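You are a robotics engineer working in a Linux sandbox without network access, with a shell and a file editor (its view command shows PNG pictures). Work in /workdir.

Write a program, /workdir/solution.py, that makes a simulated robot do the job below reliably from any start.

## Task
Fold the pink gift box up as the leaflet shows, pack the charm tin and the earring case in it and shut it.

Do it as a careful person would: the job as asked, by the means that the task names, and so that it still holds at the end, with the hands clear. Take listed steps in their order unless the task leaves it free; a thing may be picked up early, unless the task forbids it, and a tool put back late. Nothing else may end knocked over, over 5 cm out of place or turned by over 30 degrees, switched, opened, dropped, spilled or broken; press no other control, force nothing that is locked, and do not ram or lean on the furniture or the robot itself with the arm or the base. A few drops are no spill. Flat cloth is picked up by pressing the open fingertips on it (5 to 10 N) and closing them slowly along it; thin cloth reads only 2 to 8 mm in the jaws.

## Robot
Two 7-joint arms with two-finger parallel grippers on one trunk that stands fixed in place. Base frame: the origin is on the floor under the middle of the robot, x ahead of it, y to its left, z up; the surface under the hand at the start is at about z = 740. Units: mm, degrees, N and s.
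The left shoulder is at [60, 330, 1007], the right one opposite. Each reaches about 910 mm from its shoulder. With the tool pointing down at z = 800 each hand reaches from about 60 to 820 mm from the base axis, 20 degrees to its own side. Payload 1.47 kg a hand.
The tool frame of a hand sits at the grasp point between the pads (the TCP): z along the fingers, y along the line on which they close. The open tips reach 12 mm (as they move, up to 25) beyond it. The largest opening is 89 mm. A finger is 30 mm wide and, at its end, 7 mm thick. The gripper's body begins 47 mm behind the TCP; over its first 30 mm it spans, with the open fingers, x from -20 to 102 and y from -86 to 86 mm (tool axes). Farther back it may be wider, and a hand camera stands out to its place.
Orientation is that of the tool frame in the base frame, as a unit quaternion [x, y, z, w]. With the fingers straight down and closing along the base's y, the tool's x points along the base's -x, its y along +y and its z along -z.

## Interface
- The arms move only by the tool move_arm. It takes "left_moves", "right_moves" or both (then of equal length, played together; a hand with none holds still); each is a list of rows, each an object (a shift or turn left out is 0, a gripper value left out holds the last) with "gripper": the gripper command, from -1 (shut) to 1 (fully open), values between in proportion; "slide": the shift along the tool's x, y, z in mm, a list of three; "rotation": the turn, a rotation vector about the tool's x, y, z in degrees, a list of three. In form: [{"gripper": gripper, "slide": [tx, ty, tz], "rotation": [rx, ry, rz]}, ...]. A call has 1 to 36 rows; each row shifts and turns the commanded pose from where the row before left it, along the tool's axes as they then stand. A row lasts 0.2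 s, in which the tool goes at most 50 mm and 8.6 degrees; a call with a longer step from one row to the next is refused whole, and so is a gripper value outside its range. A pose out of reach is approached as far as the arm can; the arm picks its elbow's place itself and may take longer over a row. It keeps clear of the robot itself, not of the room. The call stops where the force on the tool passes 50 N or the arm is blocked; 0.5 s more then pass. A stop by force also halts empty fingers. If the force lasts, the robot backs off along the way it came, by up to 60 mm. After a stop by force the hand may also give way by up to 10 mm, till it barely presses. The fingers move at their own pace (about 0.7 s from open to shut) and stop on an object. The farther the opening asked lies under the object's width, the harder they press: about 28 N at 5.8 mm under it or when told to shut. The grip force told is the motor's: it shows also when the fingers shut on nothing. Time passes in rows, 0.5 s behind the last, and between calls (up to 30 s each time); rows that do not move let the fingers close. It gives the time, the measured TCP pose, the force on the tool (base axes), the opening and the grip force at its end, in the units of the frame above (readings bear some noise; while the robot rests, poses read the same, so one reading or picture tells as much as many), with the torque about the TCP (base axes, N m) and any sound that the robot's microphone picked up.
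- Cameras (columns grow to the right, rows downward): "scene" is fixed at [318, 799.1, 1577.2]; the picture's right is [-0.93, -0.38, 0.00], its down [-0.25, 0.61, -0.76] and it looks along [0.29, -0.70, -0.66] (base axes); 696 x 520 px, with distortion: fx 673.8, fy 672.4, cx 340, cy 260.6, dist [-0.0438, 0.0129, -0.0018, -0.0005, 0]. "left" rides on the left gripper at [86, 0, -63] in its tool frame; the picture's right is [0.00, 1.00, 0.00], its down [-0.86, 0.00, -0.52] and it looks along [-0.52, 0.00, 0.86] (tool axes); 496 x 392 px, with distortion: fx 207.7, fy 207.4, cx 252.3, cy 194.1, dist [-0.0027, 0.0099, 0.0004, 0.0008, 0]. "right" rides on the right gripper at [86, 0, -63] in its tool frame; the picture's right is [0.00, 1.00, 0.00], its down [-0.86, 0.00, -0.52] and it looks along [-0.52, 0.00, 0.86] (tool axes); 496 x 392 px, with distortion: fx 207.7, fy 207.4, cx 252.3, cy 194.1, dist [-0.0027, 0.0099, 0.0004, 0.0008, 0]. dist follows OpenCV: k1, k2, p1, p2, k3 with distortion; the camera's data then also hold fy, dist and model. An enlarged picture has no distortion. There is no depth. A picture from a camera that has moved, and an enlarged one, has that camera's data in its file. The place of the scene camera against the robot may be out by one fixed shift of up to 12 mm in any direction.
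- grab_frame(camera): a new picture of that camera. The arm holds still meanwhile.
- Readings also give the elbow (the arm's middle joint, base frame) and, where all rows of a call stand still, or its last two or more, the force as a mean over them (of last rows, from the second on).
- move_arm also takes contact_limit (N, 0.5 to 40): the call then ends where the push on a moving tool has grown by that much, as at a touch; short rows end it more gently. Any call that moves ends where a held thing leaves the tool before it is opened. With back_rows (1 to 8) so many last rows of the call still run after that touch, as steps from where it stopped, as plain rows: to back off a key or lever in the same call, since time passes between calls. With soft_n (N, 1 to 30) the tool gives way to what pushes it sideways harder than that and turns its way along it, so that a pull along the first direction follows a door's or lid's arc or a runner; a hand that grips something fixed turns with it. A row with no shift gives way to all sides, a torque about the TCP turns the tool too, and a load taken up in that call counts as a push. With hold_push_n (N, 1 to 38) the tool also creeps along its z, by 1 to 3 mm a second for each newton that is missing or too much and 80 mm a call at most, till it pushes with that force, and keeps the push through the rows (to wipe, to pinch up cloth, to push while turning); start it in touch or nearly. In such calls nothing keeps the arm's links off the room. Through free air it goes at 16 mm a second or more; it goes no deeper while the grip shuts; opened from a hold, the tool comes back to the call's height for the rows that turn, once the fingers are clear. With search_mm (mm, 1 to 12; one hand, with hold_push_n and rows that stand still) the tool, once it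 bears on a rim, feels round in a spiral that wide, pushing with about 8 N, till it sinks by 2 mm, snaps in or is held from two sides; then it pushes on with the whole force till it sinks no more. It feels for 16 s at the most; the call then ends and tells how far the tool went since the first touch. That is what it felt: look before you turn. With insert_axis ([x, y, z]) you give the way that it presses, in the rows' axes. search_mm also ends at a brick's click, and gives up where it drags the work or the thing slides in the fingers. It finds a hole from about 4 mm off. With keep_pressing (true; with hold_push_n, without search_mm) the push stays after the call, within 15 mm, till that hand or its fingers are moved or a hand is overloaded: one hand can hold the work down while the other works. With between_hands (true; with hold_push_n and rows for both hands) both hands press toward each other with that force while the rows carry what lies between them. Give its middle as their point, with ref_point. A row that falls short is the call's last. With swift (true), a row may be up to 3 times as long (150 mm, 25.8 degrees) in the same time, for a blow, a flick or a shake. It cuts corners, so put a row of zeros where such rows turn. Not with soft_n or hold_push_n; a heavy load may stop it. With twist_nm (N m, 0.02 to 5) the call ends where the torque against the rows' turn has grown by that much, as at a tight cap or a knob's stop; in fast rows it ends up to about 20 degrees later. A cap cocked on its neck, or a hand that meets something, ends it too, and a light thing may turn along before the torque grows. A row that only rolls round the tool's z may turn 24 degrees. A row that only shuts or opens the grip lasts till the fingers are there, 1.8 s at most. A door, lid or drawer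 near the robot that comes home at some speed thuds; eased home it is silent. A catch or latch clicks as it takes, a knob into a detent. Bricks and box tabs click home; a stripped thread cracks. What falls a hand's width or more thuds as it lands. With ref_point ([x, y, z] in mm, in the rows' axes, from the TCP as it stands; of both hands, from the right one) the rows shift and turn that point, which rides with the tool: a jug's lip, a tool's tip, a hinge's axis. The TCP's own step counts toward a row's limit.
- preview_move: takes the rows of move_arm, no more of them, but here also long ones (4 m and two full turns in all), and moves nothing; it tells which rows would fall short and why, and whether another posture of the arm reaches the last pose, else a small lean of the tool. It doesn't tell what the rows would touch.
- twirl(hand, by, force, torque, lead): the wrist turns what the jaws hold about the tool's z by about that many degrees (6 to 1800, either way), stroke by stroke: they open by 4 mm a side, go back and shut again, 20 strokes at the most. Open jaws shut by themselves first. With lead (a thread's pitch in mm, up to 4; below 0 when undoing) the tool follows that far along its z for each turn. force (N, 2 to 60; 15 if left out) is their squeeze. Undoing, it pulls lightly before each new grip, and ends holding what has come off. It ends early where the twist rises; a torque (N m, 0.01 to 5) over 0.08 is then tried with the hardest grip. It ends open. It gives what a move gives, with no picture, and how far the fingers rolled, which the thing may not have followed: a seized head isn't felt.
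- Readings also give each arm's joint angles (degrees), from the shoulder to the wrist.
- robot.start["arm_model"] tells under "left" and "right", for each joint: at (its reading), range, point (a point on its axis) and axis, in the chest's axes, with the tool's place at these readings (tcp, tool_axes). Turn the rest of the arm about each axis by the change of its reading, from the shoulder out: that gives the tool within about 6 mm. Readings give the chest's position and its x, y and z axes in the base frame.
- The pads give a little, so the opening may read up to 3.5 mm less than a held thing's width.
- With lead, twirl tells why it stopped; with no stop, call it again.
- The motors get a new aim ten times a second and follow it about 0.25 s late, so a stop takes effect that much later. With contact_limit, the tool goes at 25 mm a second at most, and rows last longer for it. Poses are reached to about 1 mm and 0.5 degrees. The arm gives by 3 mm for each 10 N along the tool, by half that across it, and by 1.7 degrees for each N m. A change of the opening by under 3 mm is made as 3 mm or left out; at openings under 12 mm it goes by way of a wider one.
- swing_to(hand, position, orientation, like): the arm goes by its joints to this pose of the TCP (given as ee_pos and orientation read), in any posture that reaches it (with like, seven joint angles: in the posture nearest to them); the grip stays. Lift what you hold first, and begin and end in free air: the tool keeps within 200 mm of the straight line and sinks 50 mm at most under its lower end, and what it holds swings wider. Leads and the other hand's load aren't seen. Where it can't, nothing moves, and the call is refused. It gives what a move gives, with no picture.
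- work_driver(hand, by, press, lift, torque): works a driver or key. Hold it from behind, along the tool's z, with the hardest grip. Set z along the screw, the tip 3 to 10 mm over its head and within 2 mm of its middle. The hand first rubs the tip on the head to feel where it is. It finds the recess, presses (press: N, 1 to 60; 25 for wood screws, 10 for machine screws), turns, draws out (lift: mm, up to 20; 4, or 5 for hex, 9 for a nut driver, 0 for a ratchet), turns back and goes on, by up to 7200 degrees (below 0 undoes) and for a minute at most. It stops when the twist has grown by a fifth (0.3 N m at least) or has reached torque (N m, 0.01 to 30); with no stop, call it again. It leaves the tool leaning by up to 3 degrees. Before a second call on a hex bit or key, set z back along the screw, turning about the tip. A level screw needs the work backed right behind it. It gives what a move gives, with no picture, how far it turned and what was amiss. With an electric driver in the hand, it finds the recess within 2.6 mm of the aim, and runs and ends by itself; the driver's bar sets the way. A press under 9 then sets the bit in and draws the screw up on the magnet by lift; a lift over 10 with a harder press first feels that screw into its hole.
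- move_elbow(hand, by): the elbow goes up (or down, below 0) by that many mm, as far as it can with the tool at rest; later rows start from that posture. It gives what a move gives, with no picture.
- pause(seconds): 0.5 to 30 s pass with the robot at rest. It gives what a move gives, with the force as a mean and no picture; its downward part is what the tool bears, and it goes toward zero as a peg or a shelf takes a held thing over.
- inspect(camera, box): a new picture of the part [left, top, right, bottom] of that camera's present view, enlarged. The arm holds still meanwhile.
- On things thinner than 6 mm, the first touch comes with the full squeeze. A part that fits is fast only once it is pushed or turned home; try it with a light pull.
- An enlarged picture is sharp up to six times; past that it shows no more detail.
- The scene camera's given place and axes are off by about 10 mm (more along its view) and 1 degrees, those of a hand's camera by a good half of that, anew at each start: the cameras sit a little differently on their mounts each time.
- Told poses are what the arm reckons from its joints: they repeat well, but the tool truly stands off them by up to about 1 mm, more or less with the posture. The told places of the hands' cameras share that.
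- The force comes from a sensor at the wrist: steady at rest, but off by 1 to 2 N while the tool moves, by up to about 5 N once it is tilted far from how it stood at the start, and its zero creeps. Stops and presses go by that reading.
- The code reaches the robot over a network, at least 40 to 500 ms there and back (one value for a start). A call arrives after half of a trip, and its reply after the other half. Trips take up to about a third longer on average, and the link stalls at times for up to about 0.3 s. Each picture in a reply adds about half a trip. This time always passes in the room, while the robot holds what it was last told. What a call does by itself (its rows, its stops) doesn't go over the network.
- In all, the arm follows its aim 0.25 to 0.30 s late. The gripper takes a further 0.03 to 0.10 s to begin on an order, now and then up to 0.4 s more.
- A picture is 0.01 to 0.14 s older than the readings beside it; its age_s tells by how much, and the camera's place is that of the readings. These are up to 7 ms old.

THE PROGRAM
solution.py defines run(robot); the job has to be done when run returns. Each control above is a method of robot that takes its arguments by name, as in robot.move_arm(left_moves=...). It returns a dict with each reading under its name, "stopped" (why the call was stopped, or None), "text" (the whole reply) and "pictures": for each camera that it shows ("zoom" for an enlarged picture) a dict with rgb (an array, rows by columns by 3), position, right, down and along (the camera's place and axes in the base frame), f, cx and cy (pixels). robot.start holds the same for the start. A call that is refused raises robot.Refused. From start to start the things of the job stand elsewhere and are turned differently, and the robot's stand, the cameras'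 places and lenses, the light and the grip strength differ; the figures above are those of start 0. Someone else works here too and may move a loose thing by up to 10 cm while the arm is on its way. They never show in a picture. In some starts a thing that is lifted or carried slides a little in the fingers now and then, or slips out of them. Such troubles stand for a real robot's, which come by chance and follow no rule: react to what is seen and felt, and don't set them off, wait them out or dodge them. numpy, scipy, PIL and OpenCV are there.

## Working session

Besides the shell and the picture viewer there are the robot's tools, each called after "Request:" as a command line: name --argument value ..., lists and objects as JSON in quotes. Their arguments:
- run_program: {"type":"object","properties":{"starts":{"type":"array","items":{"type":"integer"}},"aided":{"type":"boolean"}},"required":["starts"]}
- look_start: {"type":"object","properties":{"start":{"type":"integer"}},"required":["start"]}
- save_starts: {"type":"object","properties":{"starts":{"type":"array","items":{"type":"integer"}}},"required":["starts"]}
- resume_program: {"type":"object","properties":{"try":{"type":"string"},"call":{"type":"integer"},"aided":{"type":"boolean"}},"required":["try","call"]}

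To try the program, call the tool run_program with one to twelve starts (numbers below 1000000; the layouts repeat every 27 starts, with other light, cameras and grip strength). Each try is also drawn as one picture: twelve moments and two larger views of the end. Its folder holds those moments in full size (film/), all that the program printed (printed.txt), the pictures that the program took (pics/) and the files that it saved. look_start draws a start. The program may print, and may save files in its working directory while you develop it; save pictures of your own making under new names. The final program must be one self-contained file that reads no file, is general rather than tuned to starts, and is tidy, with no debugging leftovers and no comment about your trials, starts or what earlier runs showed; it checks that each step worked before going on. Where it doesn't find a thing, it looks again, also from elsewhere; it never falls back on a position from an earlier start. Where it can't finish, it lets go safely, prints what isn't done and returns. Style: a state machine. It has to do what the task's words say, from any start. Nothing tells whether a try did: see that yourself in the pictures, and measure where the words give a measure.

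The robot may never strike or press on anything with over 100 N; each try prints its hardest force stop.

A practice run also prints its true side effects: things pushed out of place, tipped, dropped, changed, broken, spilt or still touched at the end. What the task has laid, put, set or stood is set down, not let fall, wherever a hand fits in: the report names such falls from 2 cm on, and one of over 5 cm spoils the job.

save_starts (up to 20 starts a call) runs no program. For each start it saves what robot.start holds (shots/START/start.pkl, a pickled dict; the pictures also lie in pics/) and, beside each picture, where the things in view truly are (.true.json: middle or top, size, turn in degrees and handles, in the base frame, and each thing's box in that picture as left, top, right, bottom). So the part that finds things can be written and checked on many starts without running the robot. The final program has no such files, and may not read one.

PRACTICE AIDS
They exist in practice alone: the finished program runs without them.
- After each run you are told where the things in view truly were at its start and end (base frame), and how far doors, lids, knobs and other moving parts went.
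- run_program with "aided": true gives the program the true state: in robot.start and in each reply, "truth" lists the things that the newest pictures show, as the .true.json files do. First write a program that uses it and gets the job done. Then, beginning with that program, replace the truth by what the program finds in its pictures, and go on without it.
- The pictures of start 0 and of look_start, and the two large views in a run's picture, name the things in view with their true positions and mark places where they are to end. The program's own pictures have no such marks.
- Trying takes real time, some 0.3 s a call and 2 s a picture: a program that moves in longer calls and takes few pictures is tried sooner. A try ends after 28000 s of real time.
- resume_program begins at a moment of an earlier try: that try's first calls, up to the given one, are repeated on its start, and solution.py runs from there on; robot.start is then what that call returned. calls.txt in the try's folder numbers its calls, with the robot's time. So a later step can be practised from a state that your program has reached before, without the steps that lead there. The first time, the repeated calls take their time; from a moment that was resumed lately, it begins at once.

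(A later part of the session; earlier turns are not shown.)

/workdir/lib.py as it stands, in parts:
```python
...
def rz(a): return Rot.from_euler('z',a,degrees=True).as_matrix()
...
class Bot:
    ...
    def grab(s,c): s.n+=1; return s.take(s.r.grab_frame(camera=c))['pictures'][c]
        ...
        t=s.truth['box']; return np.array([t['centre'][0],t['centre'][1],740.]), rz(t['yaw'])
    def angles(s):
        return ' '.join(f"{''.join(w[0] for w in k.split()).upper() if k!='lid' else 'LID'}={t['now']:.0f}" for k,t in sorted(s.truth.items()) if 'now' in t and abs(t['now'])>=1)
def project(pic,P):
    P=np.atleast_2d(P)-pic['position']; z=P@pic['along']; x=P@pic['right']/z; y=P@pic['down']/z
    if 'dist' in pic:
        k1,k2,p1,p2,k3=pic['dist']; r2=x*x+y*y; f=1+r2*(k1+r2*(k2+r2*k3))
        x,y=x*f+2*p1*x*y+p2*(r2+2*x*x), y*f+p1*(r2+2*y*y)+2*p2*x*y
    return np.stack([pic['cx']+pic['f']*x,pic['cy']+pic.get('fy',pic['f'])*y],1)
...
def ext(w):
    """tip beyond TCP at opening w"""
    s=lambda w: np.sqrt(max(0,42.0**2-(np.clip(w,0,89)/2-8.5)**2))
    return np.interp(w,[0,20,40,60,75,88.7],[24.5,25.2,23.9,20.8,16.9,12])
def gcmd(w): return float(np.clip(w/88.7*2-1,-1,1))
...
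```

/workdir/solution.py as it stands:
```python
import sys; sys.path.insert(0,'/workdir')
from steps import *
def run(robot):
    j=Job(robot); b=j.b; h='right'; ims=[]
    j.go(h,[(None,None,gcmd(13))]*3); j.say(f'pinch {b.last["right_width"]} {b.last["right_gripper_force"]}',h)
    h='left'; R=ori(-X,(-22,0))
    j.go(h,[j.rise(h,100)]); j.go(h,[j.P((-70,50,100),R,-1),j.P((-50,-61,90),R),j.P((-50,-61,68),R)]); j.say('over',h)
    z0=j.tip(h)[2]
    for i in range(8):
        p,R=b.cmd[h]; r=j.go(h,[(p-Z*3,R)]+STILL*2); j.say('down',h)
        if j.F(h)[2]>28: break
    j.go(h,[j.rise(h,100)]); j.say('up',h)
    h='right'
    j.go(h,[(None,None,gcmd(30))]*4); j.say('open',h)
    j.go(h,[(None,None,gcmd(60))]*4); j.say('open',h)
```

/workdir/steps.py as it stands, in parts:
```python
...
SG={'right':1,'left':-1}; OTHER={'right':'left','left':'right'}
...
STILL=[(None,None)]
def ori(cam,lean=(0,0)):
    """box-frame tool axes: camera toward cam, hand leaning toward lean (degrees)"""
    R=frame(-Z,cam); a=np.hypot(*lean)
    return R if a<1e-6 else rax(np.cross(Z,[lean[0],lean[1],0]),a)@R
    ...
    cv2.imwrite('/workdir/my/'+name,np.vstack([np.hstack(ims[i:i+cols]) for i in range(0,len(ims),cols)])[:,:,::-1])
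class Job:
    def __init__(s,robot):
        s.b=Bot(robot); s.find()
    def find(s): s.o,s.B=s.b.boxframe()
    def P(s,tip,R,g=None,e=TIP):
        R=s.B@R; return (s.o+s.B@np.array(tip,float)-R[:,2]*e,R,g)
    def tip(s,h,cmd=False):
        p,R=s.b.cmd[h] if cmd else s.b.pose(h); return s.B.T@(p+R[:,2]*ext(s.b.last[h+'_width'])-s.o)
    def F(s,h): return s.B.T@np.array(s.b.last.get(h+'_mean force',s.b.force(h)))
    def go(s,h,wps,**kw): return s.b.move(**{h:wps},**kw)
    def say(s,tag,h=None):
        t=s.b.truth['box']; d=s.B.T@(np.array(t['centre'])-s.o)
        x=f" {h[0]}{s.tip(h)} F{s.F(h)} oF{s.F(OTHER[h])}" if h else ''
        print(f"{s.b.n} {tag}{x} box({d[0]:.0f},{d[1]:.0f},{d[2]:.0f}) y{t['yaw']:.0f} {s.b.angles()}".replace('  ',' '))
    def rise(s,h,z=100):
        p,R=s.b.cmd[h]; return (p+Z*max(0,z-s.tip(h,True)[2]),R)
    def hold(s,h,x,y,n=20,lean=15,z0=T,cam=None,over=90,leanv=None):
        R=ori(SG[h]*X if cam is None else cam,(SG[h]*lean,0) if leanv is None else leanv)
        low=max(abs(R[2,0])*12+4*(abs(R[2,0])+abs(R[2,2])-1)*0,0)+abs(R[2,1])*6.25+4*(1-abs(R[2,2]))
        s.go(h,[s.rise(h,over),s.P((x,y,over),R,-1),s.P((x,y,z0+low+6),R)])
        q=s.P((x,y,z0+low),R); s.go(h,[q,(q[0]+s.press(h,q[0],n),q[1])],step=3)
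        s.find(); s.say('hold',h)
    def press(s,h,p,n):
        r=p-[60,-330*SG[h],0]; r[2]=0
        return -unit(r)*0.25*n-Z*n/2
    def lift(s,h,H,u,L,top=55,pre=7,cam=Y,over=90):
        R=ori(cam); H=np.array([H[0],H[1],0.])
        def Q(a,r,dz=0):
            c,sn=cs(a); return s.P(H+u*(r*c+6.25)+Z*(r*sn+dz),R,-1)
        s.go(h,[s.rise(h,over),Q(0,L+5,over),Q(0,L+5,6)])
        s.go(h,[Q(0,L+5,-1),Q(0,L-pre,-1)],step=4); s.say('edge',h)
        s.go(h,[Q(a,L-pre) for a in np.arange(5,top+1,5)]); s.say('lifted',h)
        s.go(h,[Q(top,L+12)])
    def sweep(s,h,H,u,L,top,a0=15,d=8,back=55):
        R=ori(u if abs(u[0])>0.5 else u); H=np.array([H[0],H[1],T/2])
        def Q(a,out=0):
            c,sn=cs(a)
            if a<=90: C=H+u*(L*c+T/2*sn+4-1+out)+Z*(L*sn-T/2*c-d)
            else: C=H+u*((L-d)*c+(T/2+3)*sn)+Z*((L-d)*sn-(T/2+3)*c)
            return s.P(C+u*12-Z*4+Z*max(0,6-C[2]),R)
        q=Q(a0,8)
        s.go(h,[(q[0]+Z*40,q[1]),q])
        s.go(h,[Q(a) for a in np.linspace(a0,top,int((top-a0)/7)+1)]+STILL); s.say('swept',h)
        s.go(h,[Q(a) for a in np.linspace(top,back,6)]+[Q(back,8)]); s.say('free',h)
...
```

Request:
resume_program --try "runs/019_start21" --call 76 --aided true

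```text
start 21: the program ran to its end; ended at 199 s after 14 calls; force stops 0; side effects: set box inner is still touched; picture: runs/021_start21/film.png
truly, at the start (base frame, mm): pink gift box middle [529.0, 27.0, 741.0], turned -97.0 degrees; charm tin middle [531.0, 275.0, 748.0], turned 51.0 degrees; pink gift box inside top [531.0, 27.0, 743.0], turned -97.0 degrees; earring case middle [484.0, -339.0, 748.0], turned -147.0 degrees; pink gift box left front ear middle [451.0, 144.0, 741.0], turned to -0.0 degrees (shut 90.0, open 0.0); pink gift box right front ear middle [424.0, -68.0, 741.0], turned to -0.0 degrees (shut 90.0, open 0.0); pink gift box left side middle [543.0, 133.0, 741.0], turned to -0.0 degrees (shut 90.0, open 0.0); pink gift box wall top middle [409.0, 42.0, 741.0], turned to -0.0 degrees (shut 90.0, open 0.0); pink gift box right side middle [516.0, -80.0, 741.0], turned to -0.0 degrees (shut 90.0, open 0.0); pink gift box front wall middle [438.0, 38.0, 741.0], turned to -0.0 degrees (shut 90.0, open 0.0); pink gift box inner wall middle [381.0, 45.0, 741.0], turned to -0.0 degrees (shut 90.0, open 0.0); pink gift box right back ear middle [607.0, -91.0, 741.0], turned to 0.0 degrees (shut 90.0, open 0.0); pink gift box left back ear middle [634.0, 121.0, 741.0], turned to 0.0 degrees (shut 90.0, open 0.0); pink gift box back wall middle [621.0, 15.0, 741.0], turned to -0.0 degrees (shut 90.0, open 0.0); pink gift box right lid wing middle [698.0, -91.0, 741.0], turned to 0.0 degrees (shut 90.0, open 0.0); pink gift box left lid wing middle [722.0, 99.0, 741.0], turned to 0.0 degrees (shut 90.0, open 0.0)
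truly, at the end (base frame, mm): pink gift box middle [462.0, 10.0, 741.0], turned -90.0 degrees; charm tin middle [531.0, 275.0, 748.0], turned 51.0 degrees; pink gift box inside top [464.0, 10.0, 743.0], turned -90.0 degrees; pink gift box inner wall middle [417.0, 10.0, 780.0], turned to 81.2 degrees (shut 90.0, open 0.0); pink gift box wall top middle [396.0, 10.0, 795.0], turned to 52.6 degrees (shut 90.0, open 0.0); pink gift box front wall middle [394.0, 10.0, 767.0], turned to 87.2 degrees (shut 90.0, open 0.0); pink gift box right front ear middle [398.0, -44.0, 769.0], turned to 89.2 degrees (shut 90.0, open 0.0); pink gift box left front ear middle [399.0, 64.0, 769.0], turned to 89.2 degrees (shut 90.0, open 0.0); pink gift box right side middle [462.0, -74.0, 767.0], turned to 85.6 degrees (shut 90.0, open 0.0); pink gift box left side middle [462.0, 93.0, 767.0], turned to 85.6 degrees (shut 90.0, open 0.0); pink gift box right back ear middle [532.0, -46.0, 769.0], turned to 76.7 degrees (shut 90.0, open 0.0); pink gift box left back ear middle [531.0, 65.0, 769.0], turned to 78.7 degrees (shut 90.0, open 0.0); pink gift box back wall middle [554.0, 10.0, 741.0], turned to 0.0 degrees (shut 90.0, open 0.0); pink gift box lid middle [641.0, 10.0, 741.0], turned to -0.0 degrees (shut 90.0, open 0.0); pink gift box right lid wing middle [644.0, -86.0, 742.0], turned to 0.1 degrees (shut 90.0, open 0.0); pink gift box left lid wing middle [645.0, 106.0, 742.0], turned to 0.0 degrees (shut 90.0, open 0.0)
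truly, parts that move: pink gift box left front ear turns from 90 (shut) to 0 (open) degrees: -0 at the start, -0 to 89.2 on the way, 89.2 at the end; pink gift box right front ear turns from 90 (shut) to 0 (open) degrees: -0 at the start, -0 to 91.1 on the way, 89.2 at the end; pink gift box left side turns from 90 (shut) to 0 (open) degrees: -0 at the start, -0 to 90.5 on the way, 85.6 at the end; pink gift box wall top turns from 90 (shut) to 0 (open) degrees: -0 at the start, -0 to 71.8 on the way, 52.6 at the end; pink gift box right side turns from 90 (shut) to 0 (open) degrees: -0 at the start, -0 to 90 on the way, 85.6 at the end; pink gift box front wall turns from 90 (shut) to 0 (open) degrees: -0 at the start, -0 to 90.5 on the way, 87.2 at the end; pink gift box inner wall turns from 90 (shut) to 0 (open) degrees: -0 at the start, -0 to 110.8 on the way, 81.2 at the end; pink gift box right back ear turns from 90 (shut) to 0 (open) degrees: 0 at the start, 0 to 78.1 on the way, 76.7 at the end
1 pinch 13.3 0.9 r[ 15.4 -63.3 17.5] F[0.3 2.3 1.1] oF[0. 0.3 5. ] box(0,0,1) y-90 FW=90 IW=108 LBE=80 LS=90 RBE=78 RFE=90 RS=90 WT=69
3 over l[-50.8 -61.6 66.6] F[ 0.3 -0.3 0.4] oF[ 0.3 -0.5 0.5] box(-0,-3,1) y-90 FW=89 IW=106 LBE=79 LS=88 RBE=77 RFE=90 RS=88 WT=67
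4 down l[-50.8 -61.7 63.2] F[ 0.4 -0.3 0.2] oF[ 0.4 0. -0.4] box(-0,-3,1) y-90 FW=89 IW=106 LBE=79 LS=88 RBE=77 RFE=90 RS=88 WT=66
5 down l[-50.9 -61.1 61.2] F[-0.2 -0.1 2.4] oF[ 0.4 0.1 -0.5] box(-0,-3,1) y-90 FW=89 IW=106 LBE=79 LS=88 RBE=77 RFE=90 RS=88 WT=67
6 down l[-50.7 -61.1 60.6] F[-1.1 -0.3 7.2] oF[ 0.5 0.1 -0.6] box(-0,-3,1) y-90 FW=90 IW=106 LBE=79 LS=88 RBE=77 RFE=90 RS=88 WT=67
7 down l[-50.5 -60.7 59.4] F[-1.4 -1. 10.8] oF[ 0.5 0. -0.7] box(-0,-3,1) y-90 FW=89 IW=102 LBE=79 LS=88 RBE=77 RFE=90 RS=88 WT=72
8 down l[-50.4 -60.3 59. ] F[-3.1 -3.7 17.2] oF[ 0.5 0.4 -1.1] box(-0,-3,1) y-90 FW=90 IW=102 LBE=79 LS=88 RBE=77 RFE=90 RS=88 WT=72
9 down l[-50.4 -59.2 58.7] F[-4.6 -4.5 23.1] oF[ 0.6 1.2 -1.4] box(-0,-3,1) y-90 FW=90 IW=103 LBE=79 LS=88 RBE=77 RFE=91 RS=88 WT=70
10 down l[-50.4 -59.2 58.7] F[-3.9 -6.6 27.7] oF[ 0.6 2. -1.4] box(-0,-3,1) y-90 FW=90 IW=103 LBE=79 LS=88 RBE=77 RFE=91 RS=88 WT=70
11 down l[-50.4 -59.1 58.6] F[-5. -9.2 34.3] oF[ 0.6 2.4 -1.5] box(-0,-3,1) y-90 FW=90 IW=103 LBE=79 LS=88 RBE=77 RFE=91 RS=88 WT=70
12 up l[-51. -62.3 98.2] F[ 0.2 -0.2 0. ] oF[ 0.4 -0. -0.2] box(-0,-3,2) y-90 FW=89 IW=102 LBE=79 LS=88 RBE=77 RFE=90 RS=88 WT=71
13 open r[ 15.2 -63.8 18.1] F[0.3 0.7 0.8] oF[ 0.2 -0.1 0.1] box(-0,-10,1) y-90 FW=88 IW=91 LBE=79 LS=87 RBE=77 RFE=89 RS=87 WT=60
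14 open r[ 15.3 -63.7 22.1] F[0.3 0.6 0.3] oF[ 0.2 -0.1 0.1] box(-0,-10,1) y-90 FW=87 IW=81 LBE=79 LS=86 RBE=77 RFE=89 RS=86 WT=53
```

```bash
cd /workdir; sed -i 's/gcmd(13))\]\*3/gcmd(7))]*1/; s/j.F(h)\[2\]>28/j.F(h)[2]>36/; s/range(8)/range(10)/; s/(-50,-61,68)/(-50,-61,65)/' solution.py
python - <<'EOF'
s=open('/workdir/steps.py').read()
s=s.replace("{s.b.angles()}\".replace","{s.b.angles(s.only)}\".replace").replace("class Job:","class Job:\n    only=None")
open('/workdir/steps.py','w').write(s)
s=open('/workdir/lib.py').read()
i=s.index("    def angles(s):"); k=s.index("def project")
s=s[:i]+'''    def angles(s,only=None):
        A={(''.join(w[0] for w in k.split()).upper() if k!='lid' else 'LID'):t['now'] for k,t in sorted(s.truth.items()) if 'now' in t}
        return ' '.join(f"{k}={v:.0f}" for k,v in A.items() if abs(v)>=1 and (only is None or k in only.split()))
'''+s[k:]
open('/workdir/lib.py','w').write(s)
EOF
sed -i "s/j=Job(robot); b=j.b;/j=Job(robot); j.only='FW WT IW LS RS'; b=j.b;/" solution.py
```

```text
(no output)
```

Request:
resume_program --try "runs/019_start21" --call 76 --aided true

```text
start 21: the program ran to its end; ended at 198 s after 13 calls; force stops 0; side effects: none; picture: runs/022_start21/film.png
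truly, at the start (base frame, mm): pink gift box middle [529.0, 27.0, 741.0], turned -97.0 degrees; charm tin middle [531.0, 275.0, 748.0], turned 51.0 degrees; pink gift box inside top [531.0, 27.0, 743.0], turned -97.0 degrees; earring case middle [484.0, -339.0, 748.0], turned -147.0 degrees; pink gift box left front ear middle [451.0, 144.0, 741.0], turned to -0.0 degrees (shut 90.0, open 0.0); pink gift box right front ear middle [424.0, -68.0, 741.0], turned to -0.0 degrees (shut 90.0, open 0.0); pink gift box left side middle [543.0, 133.0, 741.0], turned to -0.0 degrees (shut 90.0, open 0.0); pink gift box wall top middle [409.0, 42.0, 741.0], turned to -0.0 degrees (shut 90.0, open 0.0); pink gift box right side middle [516.0, -80.0, 741.0], turned to -0.0 degrees (shut 90.0, open 0.0); pink gift box front wall middle [438.0, 38.0, 741.0], turned to -0.0 degrees (shut 90.0, open 0.0); pink gift box inner wall middle [381.0, 45.0, 741.0], turned to -0.0 degrees (shut 90.0, open 0.0); pink gift box right back ear middle [607.0, -91.0, 741.0], turned to 0.0 degrees (shut 90.0, open 0.0); pink gift box left back ear middle [634.0, 121.0, 741.0], turned to 0.0 degrees (shut 90.0, open 0.0); pink gift box back wall middle [621.0, 15.0, 741.0], turned to -0.0 degrees (shut 90.0, open 0.0); pink gift box right lid wing middle [698.0, -91.0, 741.0], turned to 0.0 degrees (shut 90.0, open 0.0); pink gift box left lid wing middle [722.0, 99.0, 741.0], turned to 0.0 degrees (shut 90.0, open 0.0)
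truly, at the end (base frame, mm): pink gift box middle [471.0, 10.0, 742.0], turned -90.0 degrees; charm tin middle [531.0, 275.0, 748.0], turned 51.0 degrees; pink gift box inside top [473.0, 10.0, 743.0], turned -90.0 degrees; pink gift box wall top middle [407.0, 10.0, 793.0], turned to 80.0 degrees (shut 90.0, open 0.0); pink gift box inner wall middle [411.0, 10.0, 769.0], turned to 99.1 degrees (shut 90.0, open 0.0); pink gift box front wall middle [404.0, 10.0, 767.0], turned to 89.5 degrees (shut 90.0, open 0.0); pink gift box right front ear middle [407.0, -43.0, 768.0], turned to 89.6 degrees (shut 90.0, open 0.0); pink gift box right side middle [471.0, -72.0, 767.0], turned to 88.9 degrees (shut 90.0, open 0.0); pink gift box left side middle [471.0, 92.0, 767.0], turned to 88.9 degrees (shut 90.0, open 0.0); pink gift box right back ear middle [540.0, -45.0, 768.0], turned to 78.4 degrees (shut 90.0, open 0.0); pink gift box left back ear middle [539.0, 63.0, 768.0], turned to 79.8 degrees (shut 90.0, open 0.0); pink gift box back wall middle [563.0, 9.0, 742.0], turned to -0.0 degrees (shut 90.0, open 0.0); pink gift box lid middle [650.0, 9.0, 742.0], turned to 0.0 degrees (shut 90.0, open 0.0); pink gift box right lid wing middle [653.0, -87.0, 742.0], turned to 0.1 degrees (shut 90.0, open 0.0); pink gift box left lid wing middle [653.0, 105.0, 742.0], turned to 0.0 degrees (shut 90.0, open 0.0); pink gift box lid flap middle [733.0, 9.0, 741.0], turned to 0.0 degrees (shut 90.0, open 0.0)
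truly, parts that move: pink gift box left front ear turns from 90 (shut) to 0 (open) degrees: -0 at the start, -0 to -0 on the way, -0 at the end; pink gift box right front ear turns from 90 (shut) to 0 (open) degrees: -0 at the start, -0 to 90 on the way, 89.6 at the end; pink gift box left side turns from 90 (shut) to 0 (open) degrees: -0 at the start, -0 to 90.5 on the way, 88.9 at the end; pink gift box wall top turns from 90 (shut) to 0 (open) degrees: -0 at the start, -0 to 81.5 on the way, 80 at the end; pink gift box right side turns from 90 (shut) to 0 (open) degrees: -0 at the start, -0 to 90 on the way, 88.9 at the end; pink gift box front wall turns from 90 (shut) to 0 (open) degrees: -0 at the start, -0 to 90.5 on the way, 89.5 at the end; pink gift box inner wall turns from 90 (shut) to 0 (open) degrees: -0 at the start, -0 to 110.8 on the way, 99.1 at the end; pink gift box right back ear turns from 90 (shut) to 0 (open) degrees: 0 at the start, 0 to 78.4 on the way, 78.4 at the end
1 pinch 9.1 11.4 r[ 15.2 -63.4 18.8] F[0.3 2.7 1.6] oF[0. 0.3 5. ] box(0,0,1) y-90 FW=90 IW=111 LS=90 RS=90 WT=69
3 over l[-50.7 -61.8 63.2] F[ 0.2 -0.3 0.2] oF[-0.1 -0.5 2.8] box(-0,-1,2) y-90 FW=90 IW=111 LS=90 RS=90 WT=69
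4 down l[-50.9 -61.3 60.9] F[-0.5 -1.1 2.8] oF[ 0. -0.3 2.7] box(-0,-1,2) y-90 FW=90 IW=111 LS=90 RS=88 WT=69
5 down l[-50.9 -61.3 60.8] F[-1.3 -2.  6.9] oF[-0.1 -0.1 2.5] box(-0,-1,1) y-90 FW=90 IW=111 LS=89 RS=88 WT=69
6 down l[-50.7 -60.8 60.6] F[-2.8 -3.5 13.1] oF[-0.4 0.7 1.9] box(-0,-1,1) y-90 FW=90 IW=111 LS=89 RS=88 WT=69
7 down l[-51. -60.3 60.1] F[-3.8 -5.7 18.9] oF[-0.2 1.5 1.4] box(-0,-1,1) y-90 FW=90 IW=108 LS=88 RS=88 WT=73
8 down l[-51. -59.9 59.5] F[-5.1 -8.7 25.9] oF[-0.1 2.6 0.2] box(1,-1,1) y-90 FW=90 IW=103 LS=89 RS=89 WT=77
  !! 9 heard: click, click
9 down l[-51. -59.9 59.3] F[-6.3 -9.2 30.1] oF[-0.4 3. -0.4] box(1,-1,1) y-90 FW=90 IW=101 LS=89 RS=89 WT=80
10 down l[-50.8 -59.7 59. ] F[ -7.4 -11.7 36.8] oF[-0.5 3.4 -0.4] box(1,-1,1) y-90 FW=90 IW=99 LS=89 RS=89 WT=81
11 up l[-50.8 -61.3 99.1] F[ 0.3 -0.1 0.7] oF[-0. -0.1 -0.4] box(-0,-1,2) y-90 FW=90 IW=99 LS=89 RS=89 WT=82
12 open r[ 15.2 -64.2 17.8] F[ 0.1 -0.1 -0.5] oF[ 0.2 -0.2 0.1] box(-0,-1,2) y-90 FW=90 IW=99 LS=89 RS=89 WT=80
13 open r[ 15.3 -64.2 21.5] F[ 0.2 -0.1 -0.5] oF[ 0.2 -0.3 0.1] box(-0,-1,2) y-90 FW=90 IW=99 LS=89 RS=89 WT=80
```

```bash
cd /workdir
cat >> steps.py <<'EOF'
    def wing(s,h):
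        g=SG[h]
        s.go(h,[s.rise(h,90),s.P((g*135,194,90),ori(g*X),-1),s.P((g*135,194,90),ori(Y))])
        s.hold(OTHER[h],-g*35,190,n=22)
        s.lift(h,(g*77.05,194),g*X,42.6)
        s.sweep(h,(g*77.05,194),g*X,43,176,back=70)
        s.go(h,[s.rise(h,90)])
    def turn(s,h,c,yaw):
        R=ori(SG[h]*X); Q=lambda z,w: s.P((25,-63.2,z),R,gcmd(w),ext(w))
        s.go(h,[s.rise(h,90),Q(90,35),Q(25,35)]); s.go(h,[Q(25,9)[:2]+(-1,)]*4); s.say('grip',h)
        s.o=np.array([c[0],c[1],740.]); s.B=rz(yaw)
        s.go(h,[Q(26,9)[:2]],step=15,turn=5); s.say('turned',h)
        s.go(h,[(None,None,gcmd(35))]*3); s.go(h,[s.rise(h,100)]); s.find()
EOF
cat > solution.py <<'EOF'
import sys; sys.path.insert(0,'/workdir')
from steps import *
def run(robot):
    j=Job(robot); j.only='BW LID LLW RLW LF'; b=j.b; h='right'; ims=[]
    j.go(h,[j.rise(h,100)])
    j.go('left',[j.P((-100,100,100),ori(-X))])
    j.wing('right')
    j.go('left',[j.rise('left',90)])
    j.wing('left')
    j.go('right',[j.rise('right',100)])
    j.go('left',[j.P((-200,150,150),ori(-X))])
    j.turn('right',(520,-90),0)
    j.say('end')
    b.grab('scene')
EOF
tail -2 runs/022_start21/calls.txt
```

```text
88 195.7 s move_arm
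89 197.7 s move_arm
```

Request:
resume_program --try "runs/022_start21" --call 89 --aided true

```text
start 21: the program ran to its end; ended at 272 s after 33 calls; force stops 0; side effects: none; picture: runs/023_start21/film.png
truly, at the start (base frame, mm): pink gift box middle [529.0, 27.0, 741.0], turned -97.0 degrees; charm tin middle [531.0, 275.0, 748.0], turned 51.0 degrees; pink gift box inside top [531.0, 27.0, 743.0], turned -97.0 degrees; earring case middle [484.0, -339.0, 748.0], turned -147.0 degrees; pink gift box left front ear middle [451.0, 144.0, 741.0], turned to -0.0 degrees (shut 90.0, open 0.0); pink gift box right front ear middle [424.0, -68.0, 741.0], turned to -0.0 degrees (shut 90.0, open 0.0); pink gift box left side middle [543.0, 133.0, 741.0], turned to -0.0 degrees (shut 90.0, open 0.0); pink gift box wall top middle [409.0, 42.0, 741.0], turned to -0.0 degrees (shut 90.0, open 0.0); pink gift box right side middle [516.0, -80.0, 741.0], turned to -0.0 degrees (shut 90.0, open 0.0); pink gift box front wall middle [438.0, 38.0, 741.0], turned to -0.0 degrees (shut 90.0, open 0.0); pink gift box inner wall middle [381.0, 45.0, 741.0], turned to -0.0 degrees (shut 90.0, open 0.0); pink gift box right back ear middle [607.0, -91.0, 741.0], turned to 0.0 degrees (shut 90.0, open 0.0); pink gift box left back ear middle [634.0, 121.0, 741.0], turned to 0.0 degrees (shut 90.0, open 0.0); pink gift box back wall middle [621.0, 15.0, 741.0], turned to -0.0 degrees (shut 90.0, open 0.0); pink gift box right lid wing middle [698.0, -91.0, 741.0], turned to 0.0 degrees (shut 90.0, open 0.0); pink gift box left lid wing middle [722.0, 99.0, 741.0], turned to 0.0 degrees (shut 90.0, open 0.0)
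truly, at the end (base frame, mm): pink gift box middle [519.0, -90.0, 742.0], turned 0.0 degrees; charm tin middle [531.0, 275.0, 748.0], turned 51.0 degrees; pink gift box inside top [519.0, -88.0, 743.0], turned 0.0 degrees; earring case middle [484.0, -339.0, 748.0], turned -147.0 degrees; pink gift box wall top middle [519.0, -153.0, 793.0], turned to 78.7 degrees (shut 90.0, open 0.0); pink gift box inner wall middle [519.0, -149.0, 769.0], turned to 100.4 degrees (shut 90.0, open 0.0); pink gift box right front ear middle [572.0, -153.0, 768.0], turned to 89.6 degrees (shut 90.0, open 0.0); pink gift box front wall middle [519.0, -156.0, 767.0], turned to 89.6 degrees (shut 90.0, open 0.0); pink gift box right side middle [601.0, -90.0, 767.0], turned to 88.7 degrees (shut 90.0, open 0.0); pink gift box left side middle [437.0, -89.0, 767.0], turned to 88.7 degrees (shut 90.0, open 0.0); pink gift box right back ear middle [574.0, -21.0, 768.0], turned to 78.3 degrees (shut 90.0, open 0.0); pink gift box left back ear middle [466.0, -21.0, 768.0], turned to 79.6 degrees (shut 90.0, open 0.0); pink gift box right lid wing middle [597.0, 92.0, 760.0], turned to 90.3 degrees (shut 90.0, open 0.0); pink gift box back wall middle [520.0, 3.0, 742.0], turned to -0.0 degrees (shut 90.0, open 0.0); pink gift box lid flap middle [520.0, 172.0, 742.0], turned to 0.2 degrees (shut 90.0, open 0.0); pink gift box lid middle [520.0, 90.0, 742.0], turned to -0.0 degrees (shut 90.0, open 0.0)
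truly, parts that move: pink gift box left front ear turns from 90 (shut) to 0 (open) degrees: -0 at the start, -0 to -0 on the way, -0 at the end; pink gift box right front ear turns from 90 (shut) to 0 (open) degrees: -0 at the start, -0 to 90 on the way, 89.6 at the end; pink gift box left side turns from 90 (shut) to 0 (open) degrees: -0 at the start, -0 to 90.5 on the way, 88.7 at the end; pink gift box wall top turns from 90 (shut) to 0 (open) degrees: -0 at the start, -0 to 81.5 on the way, 78.7 at the end; pink gift box right side turns from 90 (shut) to 0 (open) degrees: -0 at the start, -0 to 90 on the way, 88.7 at the end; pink gift box front wall turns from 90 (shut) to 0 (open) degrees: -0 at the start, -0 to 90.5 on the way, 89.6 at the end; pink gift box inner wall turns from 90 (shut) to 0 (open) degrees: -0 at the start, -0 to 110.8 on the way, 100.4 at the end; pink gift box right back ear turns from 90 (shut) to 0 (open) degrees: 0 at the start, 0 to 78.4 on the way, 78.3 at the end
5 hold l[-35.2 190.3  6.1] F[ 1.  1.9 10.7] oF[ 0.3 0.3 -0.5] box(0,0,2) y-90 
7 edge r[124.5 195.3  0.1] F[6.5 0.9 2.9] oF[-0.2 0.9 11.6] box(0,0,2) y-90 
8 lifted r[111. 194.4 28.7] F[ 8. -0.8 1.8] oF[-2.6 -0.5 12.4] box(-3,0,2) y-90 RLW=41
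11 swept r[ 54.8 193.7  7.2] F[ 3.1 -1.4 5.5] oF[-3.2 -0.2 12.3] box(-2,1,2) y-89 RLW=172
12 free r[115.7 193.8 29.1] F[ 0.4 -0.2 -0.1] oF[-3.5 -0.6 12.7] box(-2,1,2) y-89 RLW=91
17 hold r[ 40.2 189.2  6.4] F[-0.6 0.9 13. ] oF[ 0.2 -0.  0.2] box(0,0,2) y-89 RLW=91
19 edge l[-119.4 195.3  2.4] F[-1.7 0.3 3.7] oF[-0.5 1. 13. ] box(0,0,2) y-89 RLW=91
20 lifted l[-104.4 193.9  29.3] F[0.2 0.1 0. ] oF[-0.4 0.9 13.1] box(0,0,2) y-89 RLW=91
23 swept l[-54.7 194.2  4.3] F[0.2 0.1 0.3] oF[-0.4 0.8 13.3] box(0,0,2) y-89 RLW=91
24 free l[-116.7 193.9  30.3] F[-0. -0.2 0.1] oF[-0.3 0.5 13.4] box(0,0,2) y-89 RLW=91
29 grip r[ 24.6 -63.6 25.8] F[ 0.5 -0.1 -0.6] oF[0.1 0. 0. ] box(0,0,2) y-89 RLW=91
30 turned r[ 24.1 -62.4 26.4] F[-0.2 -0.1 -0.2] oF[ 0. -0.1 0. ] box(-1,1,3) y0 RLW=90
32 end box(0,0,2) y0 RLW=90
```

```bash
cd /workdir; python - <<'EOF'
s=open('steps.py').read()
s=s.replace("""        s.go(h,[Q(0,L+5,-1),Q(0,L-pre,-1)],step=4); s.say('edge',h)
        s.go(h,[Q(a,L-pre) for a in np.arange(5,top+1,5)]); s.say('lifted',h)""",
"""        dz=-1
        for _ in range(4):
            s.go(h,[Q(0,L+5,dz)]+STILL*2,step=4)
            f=s.F(h)[2]
            if f>1.5: break
            dz-=1.5
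        s.go(h,[Q(0,L-pre,dz)],step=4); s.say(f'edge {dz}',h)
        s.go(h,[Q(a,L-pre,(dz+1)) for a in np.arange(5,top+1,5)]); s.say('lifted',h)""")
s=s.replace("""        s.go(h,[s.P((g*135,194,90),ori(g*X),-1)""","XX")
s+='''    def flap(s,h='left',top=120):
        o=OTHER[h]
        s.go(h,[s.rise(h,100),s.P((0,300,100),ori(X),-1)])
        s.hold(o,0,165,n=24,cam=X,leanv=(0,-18))
        s.lift(h,(0,240.6),Y,43.4,cam=X)
        s.sweep(h,(0,240.6),Y,43.5,top,back=45)
        s.go(h,[s.rise(h,90)])
'''
open('steps.py','w').write(s)
EOF
cat > solution.py <<'EOF'
import sys; sys.path.insert(0,'/workdir')
from steps import *
def run(robot):
    j=Job(robot); j.only='BW LID LLW RLW LF'; b=j.b; h='right'; ims=[]
    j.go(h,[j.rise(h,100)])
    j.go('left',[j.P((-100,100,100),ori(-X))])
    j.wing('right')
    j.go('left',[j.rise('left',90)])
    j.wing('left')
    j.go('right',[j.rise('right',100)])
    j.go('left',[j.P((-200,150,150),ori(-X))])
    j.turn('right',(520,-90),0)
    j.flap()
    j.go('right',[j.rise('right',100)])
    j.say('end')
    b.grab('scene')
EOF
```

```text
(no output)
```

Request:
resume_program --try "runs/022_start21" --call 89 --aided true

```text
start 21: the program ran to its end; ended at 304 s after 49 calls; force stops 0; side effects: none; picture: runs/024_start21/film.png
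truly, at the start (base frame, mm): pink gift box middle [529.0, 27.0, 741.0], turned -97.0 degrees; charm tin middle [531.0, 275.0, 748.0], turned 51.0 degrees; pink gift box inside top [531.0, 27.0, 743.0], turned -97.0 degrees; earring case middle [484.0, -339.0, 748.0], turned -147.0 degrees; pink gift box left front ear middle [451.0, 144.0, 741.0], turned to -0.0 degrees (shut 90.0, open 0.0); pink gift box right front ear middle [424.0, -68.0, 741.0], turned to -0.0 degrees (shut 90.0, open 0.0); pink gift box left side middle [543.0, 133.0, 741.0], turned to -0.0 degrees (shut 90.0, open 0.0); pink gift box wall top middle [409.0, 42.0, 741.0], turned to -0.0 degrees (shut 90.0, open 0.0); pink gift box right side middle [516.0, -80.0, 741.0], turned to -0.0 degrees (shut 90.0, open 0.0); pink gift box front wall middle [438.0, 38.0, 741.0], turned to -0.0 degrees (shut 90.0, open 0.0); pink gift box inner wall middle [381.0, 45.0, 741.0], turned to -0.0 degrees (shut 90.0, open 0.0); pink gift box right back ear middle [607.0, -91.0, 741.0], turned to 0.0 degrees (shut 90.0, open 0.0); pink gift box left back ear middle [634.0, 121.0, 741.0], turned to 0.0 degrees (shut 90.0, open 0.0); pink gift box back wall middle [621.0, 15.0, 741.0], turned to -0.0 degrees (shut 90.0, open 0.0); pink gift box right lid wing middle [698.0, -91.0, 741.0], turned to 0.0 degrees (shut 90.0, open 0.0); pink gift box left lid wing middle [722.0, 99.0, 741.0], turned to 0.0 degrees (shut 90.0, open 0.0)
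truly, at the end (base frame, mm): pink gift box middle [523.0, -94.0, 742.0], turned 0.0 degrees; charm tin middle [531.0, 275.0, 748.0], turned 51.0 degrees; pink gift box inside top [523.0, -92.0, 743.0], turned 0.0 degrees; earring case middle [484.0, -339.0, 748.0], turned -147.0 degrees; pink gift box lid flap middle [524.0, 158.0, 759.0], turned to 58.1 degrees (shut 90.0, open 0.0); pink gift box lid middle [524.0, 86.0, 742.0], turned to -0.0 degrees (shut 90.0, open 0.0); pink gift box back wall middle [523.0, -1.0, 742.0], turned to -0.0 degrees (shut 90.0, open 0.0); pink gift box left back ear middle [469.0, -25.0, 768.0], turned to 79.6 degrees (shut 90.0, open 0.0); pink gift box right back ear middle [577.0, -25.0, 768.0], turned to 78.3 degrees (shut 90.0, open 0.0); pink gift box left lid wing middle [428.0, 89.0, 743.0], turned to 4.5 degrees (shut 90.0, open 0.0); pink gift box right lid wing middle [620.0, 88.0, 743.0], turned to 4.6 degrees (shut 90.0, open 0.0); pink gift box left side middle [441.0, -93.0, 767.0], turned to 88.7 degrees (shut 90.0, open 0.0); pink gift box right side middle [605.0, -94.0, 767.0], turned to 88.7 degrees (shut 90.0, open 0.0); pink gift box wall top middle [522.0, -157.0, 793.0], turned to 77.0 degrees (shut 90.0, open 0.0); pink gift box inner wall middle [523.0, -153.0, 769.0], turned to 102.0 degrees (shut 90.0, open 0.0); pink gift box front wall middle [522.0, -160.0, 767.0], turned to 89.6 degrees (shut 90.0, open 0.0)
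truly, parts that move: pink gift box left front ear turns from 90 (shut) to 0 (open) degrees: -0 at the start, -0 to 89.6 on the way, 89.6 at the end; pink gift box right front ear turns from 90 (shut) to 0 (open) degrees: -0 at the start, -0 to 89.6 on the way, 89.6 at the end; pink gift box left side turns from 90 (shut) to 0 (open) degrees: -0 at the start, -0 to 88.9 on the way, 88.7 at the end; pink gift box wall top turns from 90 (shut) to 0 (open) degrees: -0 at the start, -0 to 80 on the way, 77 at the end; pink gift box right side turns from 90 (shut) to 0 (open) degrees: -0 at the start, -0 to 88.9 on the way, 88.7 at the end; pink gift box front wall turns from 90 (shut) to 0 (open) degrees: -0 at the start, -0 to 89.7 on the way, 89.6 at the end; pink gift box inner wall turns from 90 (shut) to 0 (open) degrees: -0 at the start, -0 to 102.1 on the way, 102 at the end; pink gift box right back ear turns from 90 (shut) to 0 (open) degrees: 0 at the start, 0 to 78.4 on the way, 78.3 at the end
5 hold l[-35.2 190.3  6.1] F[ 1.  1.9 10.7] oF[ 0.3 0.3 -0.5] box(0,0,2) y-90 
8 edge -1 r[124.9 194.6  0. ] F[ 8. -1.3 4.1] oF[-0.4 1.4 11.3] box(0,0,2) y-90 
9 lifted r[103.6 193.8 28.5] F[ 0.3 -0. -0.2] oF[-2.3 -0.6 12.4] box(-4,-1,2) y-90 RLW=5
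12 swept r[ 54.4 193.3  3.5] F[ 0.2 -0.1 -0.3] oF[-2.4 -0.7 12.5] box(-4,-1,2) y-90 RLW=5
13 free r[116.1 193.7 28.4] F[ 0.1 -0. -0.5] oF[-2.5 -0.4 12.1] box(-4,-1,2) y-90 RLW=5
18 hold r[ 38.7 190.9  6.5] F[-1.  0.8 13.4] oF[ 0.3 -0. -0.1] box(0,0,2) y-90 RLW=5
22 edge -2.5 l[-125.4 194.7  -0.3] F[-7.3 -2.7 5.4] oF[-0.6 1. 13.2] box(0,0,2) y-90 RLW=5
23 lifted l[-103.4 194.1  27.9] F[ 0.2 -0.  0.1] oF[ 2.3 -0.3 14.1] box(4,-0,2) y-90 LLW=4 RLW=5
26 swept l[-54.9 193.8  4.2] F[ 0.1 -0.3 0. ] oF[ 2. -0.2 14.1] box(4,-0,2) y-90 LLW=4 RLW=5
27 free l[-116.1 193.8  29.8] F[0.3 0.1 0.1] oF[ 2.1 -0.3 14.1] box(4,-0,2) y-90 LLW=4 RLW=5
32 grip r[ 23.8 -63.1 26. ] F[ 0.3 0.1 -0.4] oF[ 0.1 -0.1 -0. ] box(3,-0,2) y-90 LLW=4 RLW=5
33 turned r[ 25. -62.3 26.4] F[-0.2 -0.1 -0.3] oF[-0.1 -0.2 0.2] box(4,1,2) y0 LLW=4 RLW=5
38 hold r[ -0.9 165.2  3.3] F[ 1.2 2. 11.3] oF[-0.1 -0.3 -0.1] box(0,0,1) y0 LLW=4 RLW=5
41 edge -1 l[ 0.1 288.1 -0.3] F[-0.7 6.9 4.1] oF[ 0.5 0.4 11.7] box(0,-2,1) y0 LLW=4 RLW=5
42 lifted l[ -0.7 273.1 29.8] F[-2.2 7.8 3.7] oF[-0.7 -2.3 12.5] box(0,-3,2) y0 LLW=4 LF=42 RLW=5
45 swept l[ 0.2 239.4 30.7] F[0.1 2. 2.4] oF[-0.5 -3.2 12.9] box(0,-5,2) y0 LLW=4 LF=114 RLW=5
46 free l[ -0.3 295.5 19.4] F[-0.2 -0.1 -0.2] oF[-0.5 -3.1 12.7] box(0,-4,2) y0 LLW=4 LF=58 RLW=5
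48 end box(-1,-5,2) y0 LLW=4 LF=58 RLW=5
```

```bash
cd /workdir; python - <<'EOF'
s=open('steps.py').read()
s=s.replace("""        s.find(); s.say('hold',h)
""","""        for _ in range(3):
            miss=n-s.F(h)[2]
            if miss<3: break
            p,Rr=s.b.cmd[h]; s.go(h,[(p+s.press(h,p,miss*1.5),Rr)]+STILL*2,step=3)
        s.find(); s.say('hold',h)
""").replace("s.go(h,[q,(q[0]+s.press(h,q[0],n),q[1])],step=3)","s.go(h,[q,(q[0]+s.press(h,q[0],n*1.3),q[1])]+STILL*2,step=3)")
i=s.index("        dz=-1\n"); k=s.index("    def sweep")
s=s[:i]+'''        dz=-1.5
        for _ in range(4):
            s.go(h,[Q(0,L+5,dz)]+STILL*2,step=4)
            f=s.F(h)[2]
            if f>1: break
            dz-=1.5
        for _ in range(3):
            s.go(h,[Q(0,L+5,dz),Q(0,L,dz),Q(0,L-pre,dz)]+[Q(a,L-pre,(dz+1)) for a in np.arange(5,top+1,5)]+STILL*2,step=8); s.say(f'lifted {dz}',h)
            F=s.F(h)
            s.go(h,[Q(top,L+12)])
            if F@u>2.5: break
            s.go(h,[Q(20,L+14),Q(0,L+10,4)])
'''+s[k:]
s=s.replace("n=22)","n=25)").replace("n=24","n=25")
open('steps.py','w').write(s)
EOF
```

```text
(no output)
```

Request:
resume_program --try "runs/022_start21" --call 89 --aided true

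```text
start 21: the program ran to its end; ended at 308 s after 48 calls; force stops 0; side effects: none; picture: runs/025_start21/film.png
truly, at the start (base frame, mm): pink gift box middle [529.0, 27.0, 741.0], turned -97.0 degrees; charm tin middle [531.0, 275.0, 748.0], turned 51.0 degrees; pink gift box inside top [531.0, 27.0, 743.0], turned -97.0 degrees; earring case middle [484.0, -339.0, 748.0], turned -147.0 degrees; pink gift box left front ear middle [451.0, 144.0, 741.0], turned to -0.0 degrees (shut 90.0, open 0.0); pink gift box right front ear middle [424.0, -68.0, 741.0], turned to -0.0 degrees (shut 90.0, open 0.0); pink gift box left side middle [543.0, 133.0, 741.0], turned to -0.0 degrees (shut 90.0, open 0.0); pink gift box wall top middle [409.0, 42.0, 741.0], turned to -0.0 degrees (shut 90.0, open 0.0); pink gift box right side middle [516.0, -80.0, 741.0], turned to -0.0 degrees (shut 90.0, open 0.0); pink gift box front wall middle [438.0, 38.0, 741.0], turned to -0.0 degrees (shut 90.0, open 0.0); pink gift box inner wall middle [381.0, 45.0, 741.0], turned to -0.0 degrees (shut 90.0, open 0.0); pink gift box right back ear middle [607.0, -91.0, 741.0], turned to 0.0 degrees (shut 90.0, open 0.0); pink gift box left back ear middle [634.0, 121.0, 741.0], turned to 0.0 degrees (shut 90.0, open 0.0); pink gift box back wall middle [621.0, 15.0, 741.0], turned to -0.0 degrees (shut 90.0, open 0.0); pink gift box right lid wing middle [698.0, -91.0, 741.0], turned to 0.0 degrees (shut 90.0, open 0.0); pink gift box left lid wing middle [722.0, 99.0, 741.0], turned to 0.0 degrees (shut 90.0, open 0.0)
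truly, at the end (base frame, mm): pink gift box middle [517.0, -94.0, 742.0], turned 0.0 degrees; charm tin middle [531.0, 275.0, 748.0], turned 51.0 degrees; pink gift box inside top [517.0, -92.0, 743.0], turned 0.0 degrees; earring case middle [484.0, -339.0, 748.0], turned -147.0 degrees; pink gift box lid flap middle [517.0, 157.0, 760.0], turned to 60.0 degrees (shut 90.0, open 0.0); pink gift box lid middle [517.0, 86.0, 742.0], turned to 0.1 degrees (shut 90.0, open 0.0); pink gift box left lid wing middle [440.0, 89.0, 760.0], turned to 90.1 degrees (shut 90.0, open 0.0); pink gift box right lid wing middle [594.0, 88.0, 760.0], turned to 90.3 degrees (shut 90.0, open 0.0); pink gift box back wall middle [517.0, -1.0, 742.0], turned to -0.1 degrees (shut 90.0, open 0.0); pink gift box left back ear middle [463.0, -25.0, 768.0], turned to 79.6 degrees (shut 90.0, open 0.0); pink gift box right back ear middle [571.0, -25.0, 768.0], turned to 78.3 degrees (shut 90.0, open 0.0); pink gift box left side middle [435.0, -94.0, 767.0], turned to 88.7 degrees (shut 90.0, open 0.0); pink gift box right side middle [599.0, -94.0, 767.0], turned to 88.7 degrees (shut 90.0, open 0.0); pink gift box wall top middle [517.0, -157.0, 793.0], turned to 78.4 degrees (shut 90.0, open 0.0); pink gift box inner wall middle [517.0, -153.0, 769.0], turned to 100.7 degrees (shut 90.0, open 0.0); pink gift box front wall middle [517.0, -161.0, 767.0], turned to 89.6 degrees (shut 90.0, open 0.0)
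truly, parts that move: pink gift box left front ear turns from 90 (shut) to 0 (open) degrees: -0 at the start, -0 to 89.6 on the way, 89.6 at the end; pink gift box right front ear turns from 90 (shut) to 0 (open) degrees: -0 at the start, -0 to 89.6 on the way, 89.6 at the end; pink gift box left side turns from 90 (shut) to 0 (open) degrees: -0 at the start, -0 to 88.9 on the way, 88.7 at the end; pink gift box wall top turns from 90 (shut) to 0 (open) degrees: -0 at the start, -0 to 80 on the way, 78.4 at the end; pink gift box right side turns from 90 (shut) to 0 (open) degrees: -0 at the start, -0 to 88.9 on the way, 88.7 at the end; pink gift box front wall turns from 90 (shut) to 0 (open) degrees: -0 at the start, -0 to 89.6 on the way, 89.6 at the end; pink gift box inner wall turns from 90 (shut) to 0 (open) degrees: -0 at the start, -0 to 100.7 on the way, 100.7 at the end; pink gift box right back ear turns from 90 (shut) to 0 (open) degrees: 0 at the start, 0 to 78.4 on the way, 78.3 at the end
6 hold l[-35.4 190.1  5.9] F[ 3.6 3.8 22.6] oF[ 0.3 0.2 -0.4] box(0,0,2) y-90 
9 lifted -1.5 r[112.1 194.3 28.3] F[10.1 -1.4 3.4] oF[ 0.4 1.5 23.9] box(-2,-1,2) y-90 RLW=42
12 swept r[ 55.1 193.8  7.6] F[ 3.7 -1.6 6. ] oF[ 0.3 1.6 24. ] box(-2,-1,2) y-90 RLW=172
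13 free r[116.3 193.3 29.2] F[ 0.9 -0. -0.5] oF[ 0.  0.9 24.3] box(-2,-1,2) y-90 RLW=91
19 hold r[ 36.8 193.6  6.3] F[-2.5 1.9 23.2] oF[0.2 0.1 0.1] box(0,0,2) y-90 RLW=91
22 lifted -1.5 l[-111.9 194.3  30.5] F[-8.4 -2.2 3.9] oF[-1.  1.8 23.3] box(0,0,2) y-90 LLW=47 RLW=91
25 swept l[-54.5 193.8  7.4] F[-2.6 -1.1 4.5] oF[-0.7 1.9 23.2] box(0,0,2) y-90 LLW=172 RLW=91
26 free l[-116.  193.7  30.2] F[0. 0.1 0.1] oF[-0.4 1.5 23.6] box(0,0,2) y-90 LLW=90 RLW=91
31 grip r[ 24.7 -63.4 25.5] F[ 0.4 -0.2 -0.1] oF[ 0.2 -0.1 0.1] box(0,0,2) y-90 LLW=90 RLW=91
32 turned r[ 24.9 -63.3 26.4] F[ 0.5 -0.3 -0.5] oF[-0.1 -0.3 -0.1] box(0,0,3) y0 LLW=90 RLW=90
38 hold r[ -0.6 164.7  3. ] F[ 3.7 3.3 23.2] oF[-0.2 -0.2 -0.1] box(0,0,2) y0 LLW=90 RLW=90
41 lifted -1.5 l[ -0.9 274.3 30.7] F[-2.5 9.4 5.5] oF[ 1.6 0.8 24.6] box(0,-1,2) y0 LLW=90 LF=47 RLW=90
44 swept l[ 0.7 240.9 30.2] F[0.5 3. 0.3] oF[ 1.5 1.1 24.7] box(0,-1,2) y0 LLW=90 LF=118 RLW=90
45 free l[ -0.4 296.2 19.5] F[-0.2 -0.2 0. ] oF[ 1.3 1. 24.9] box(0,-1,2) y0 LLW=90 LF=60 RLW=90
47 end box(-3,-4,2) y0 LLW=90 LF=60 RLW=90
```

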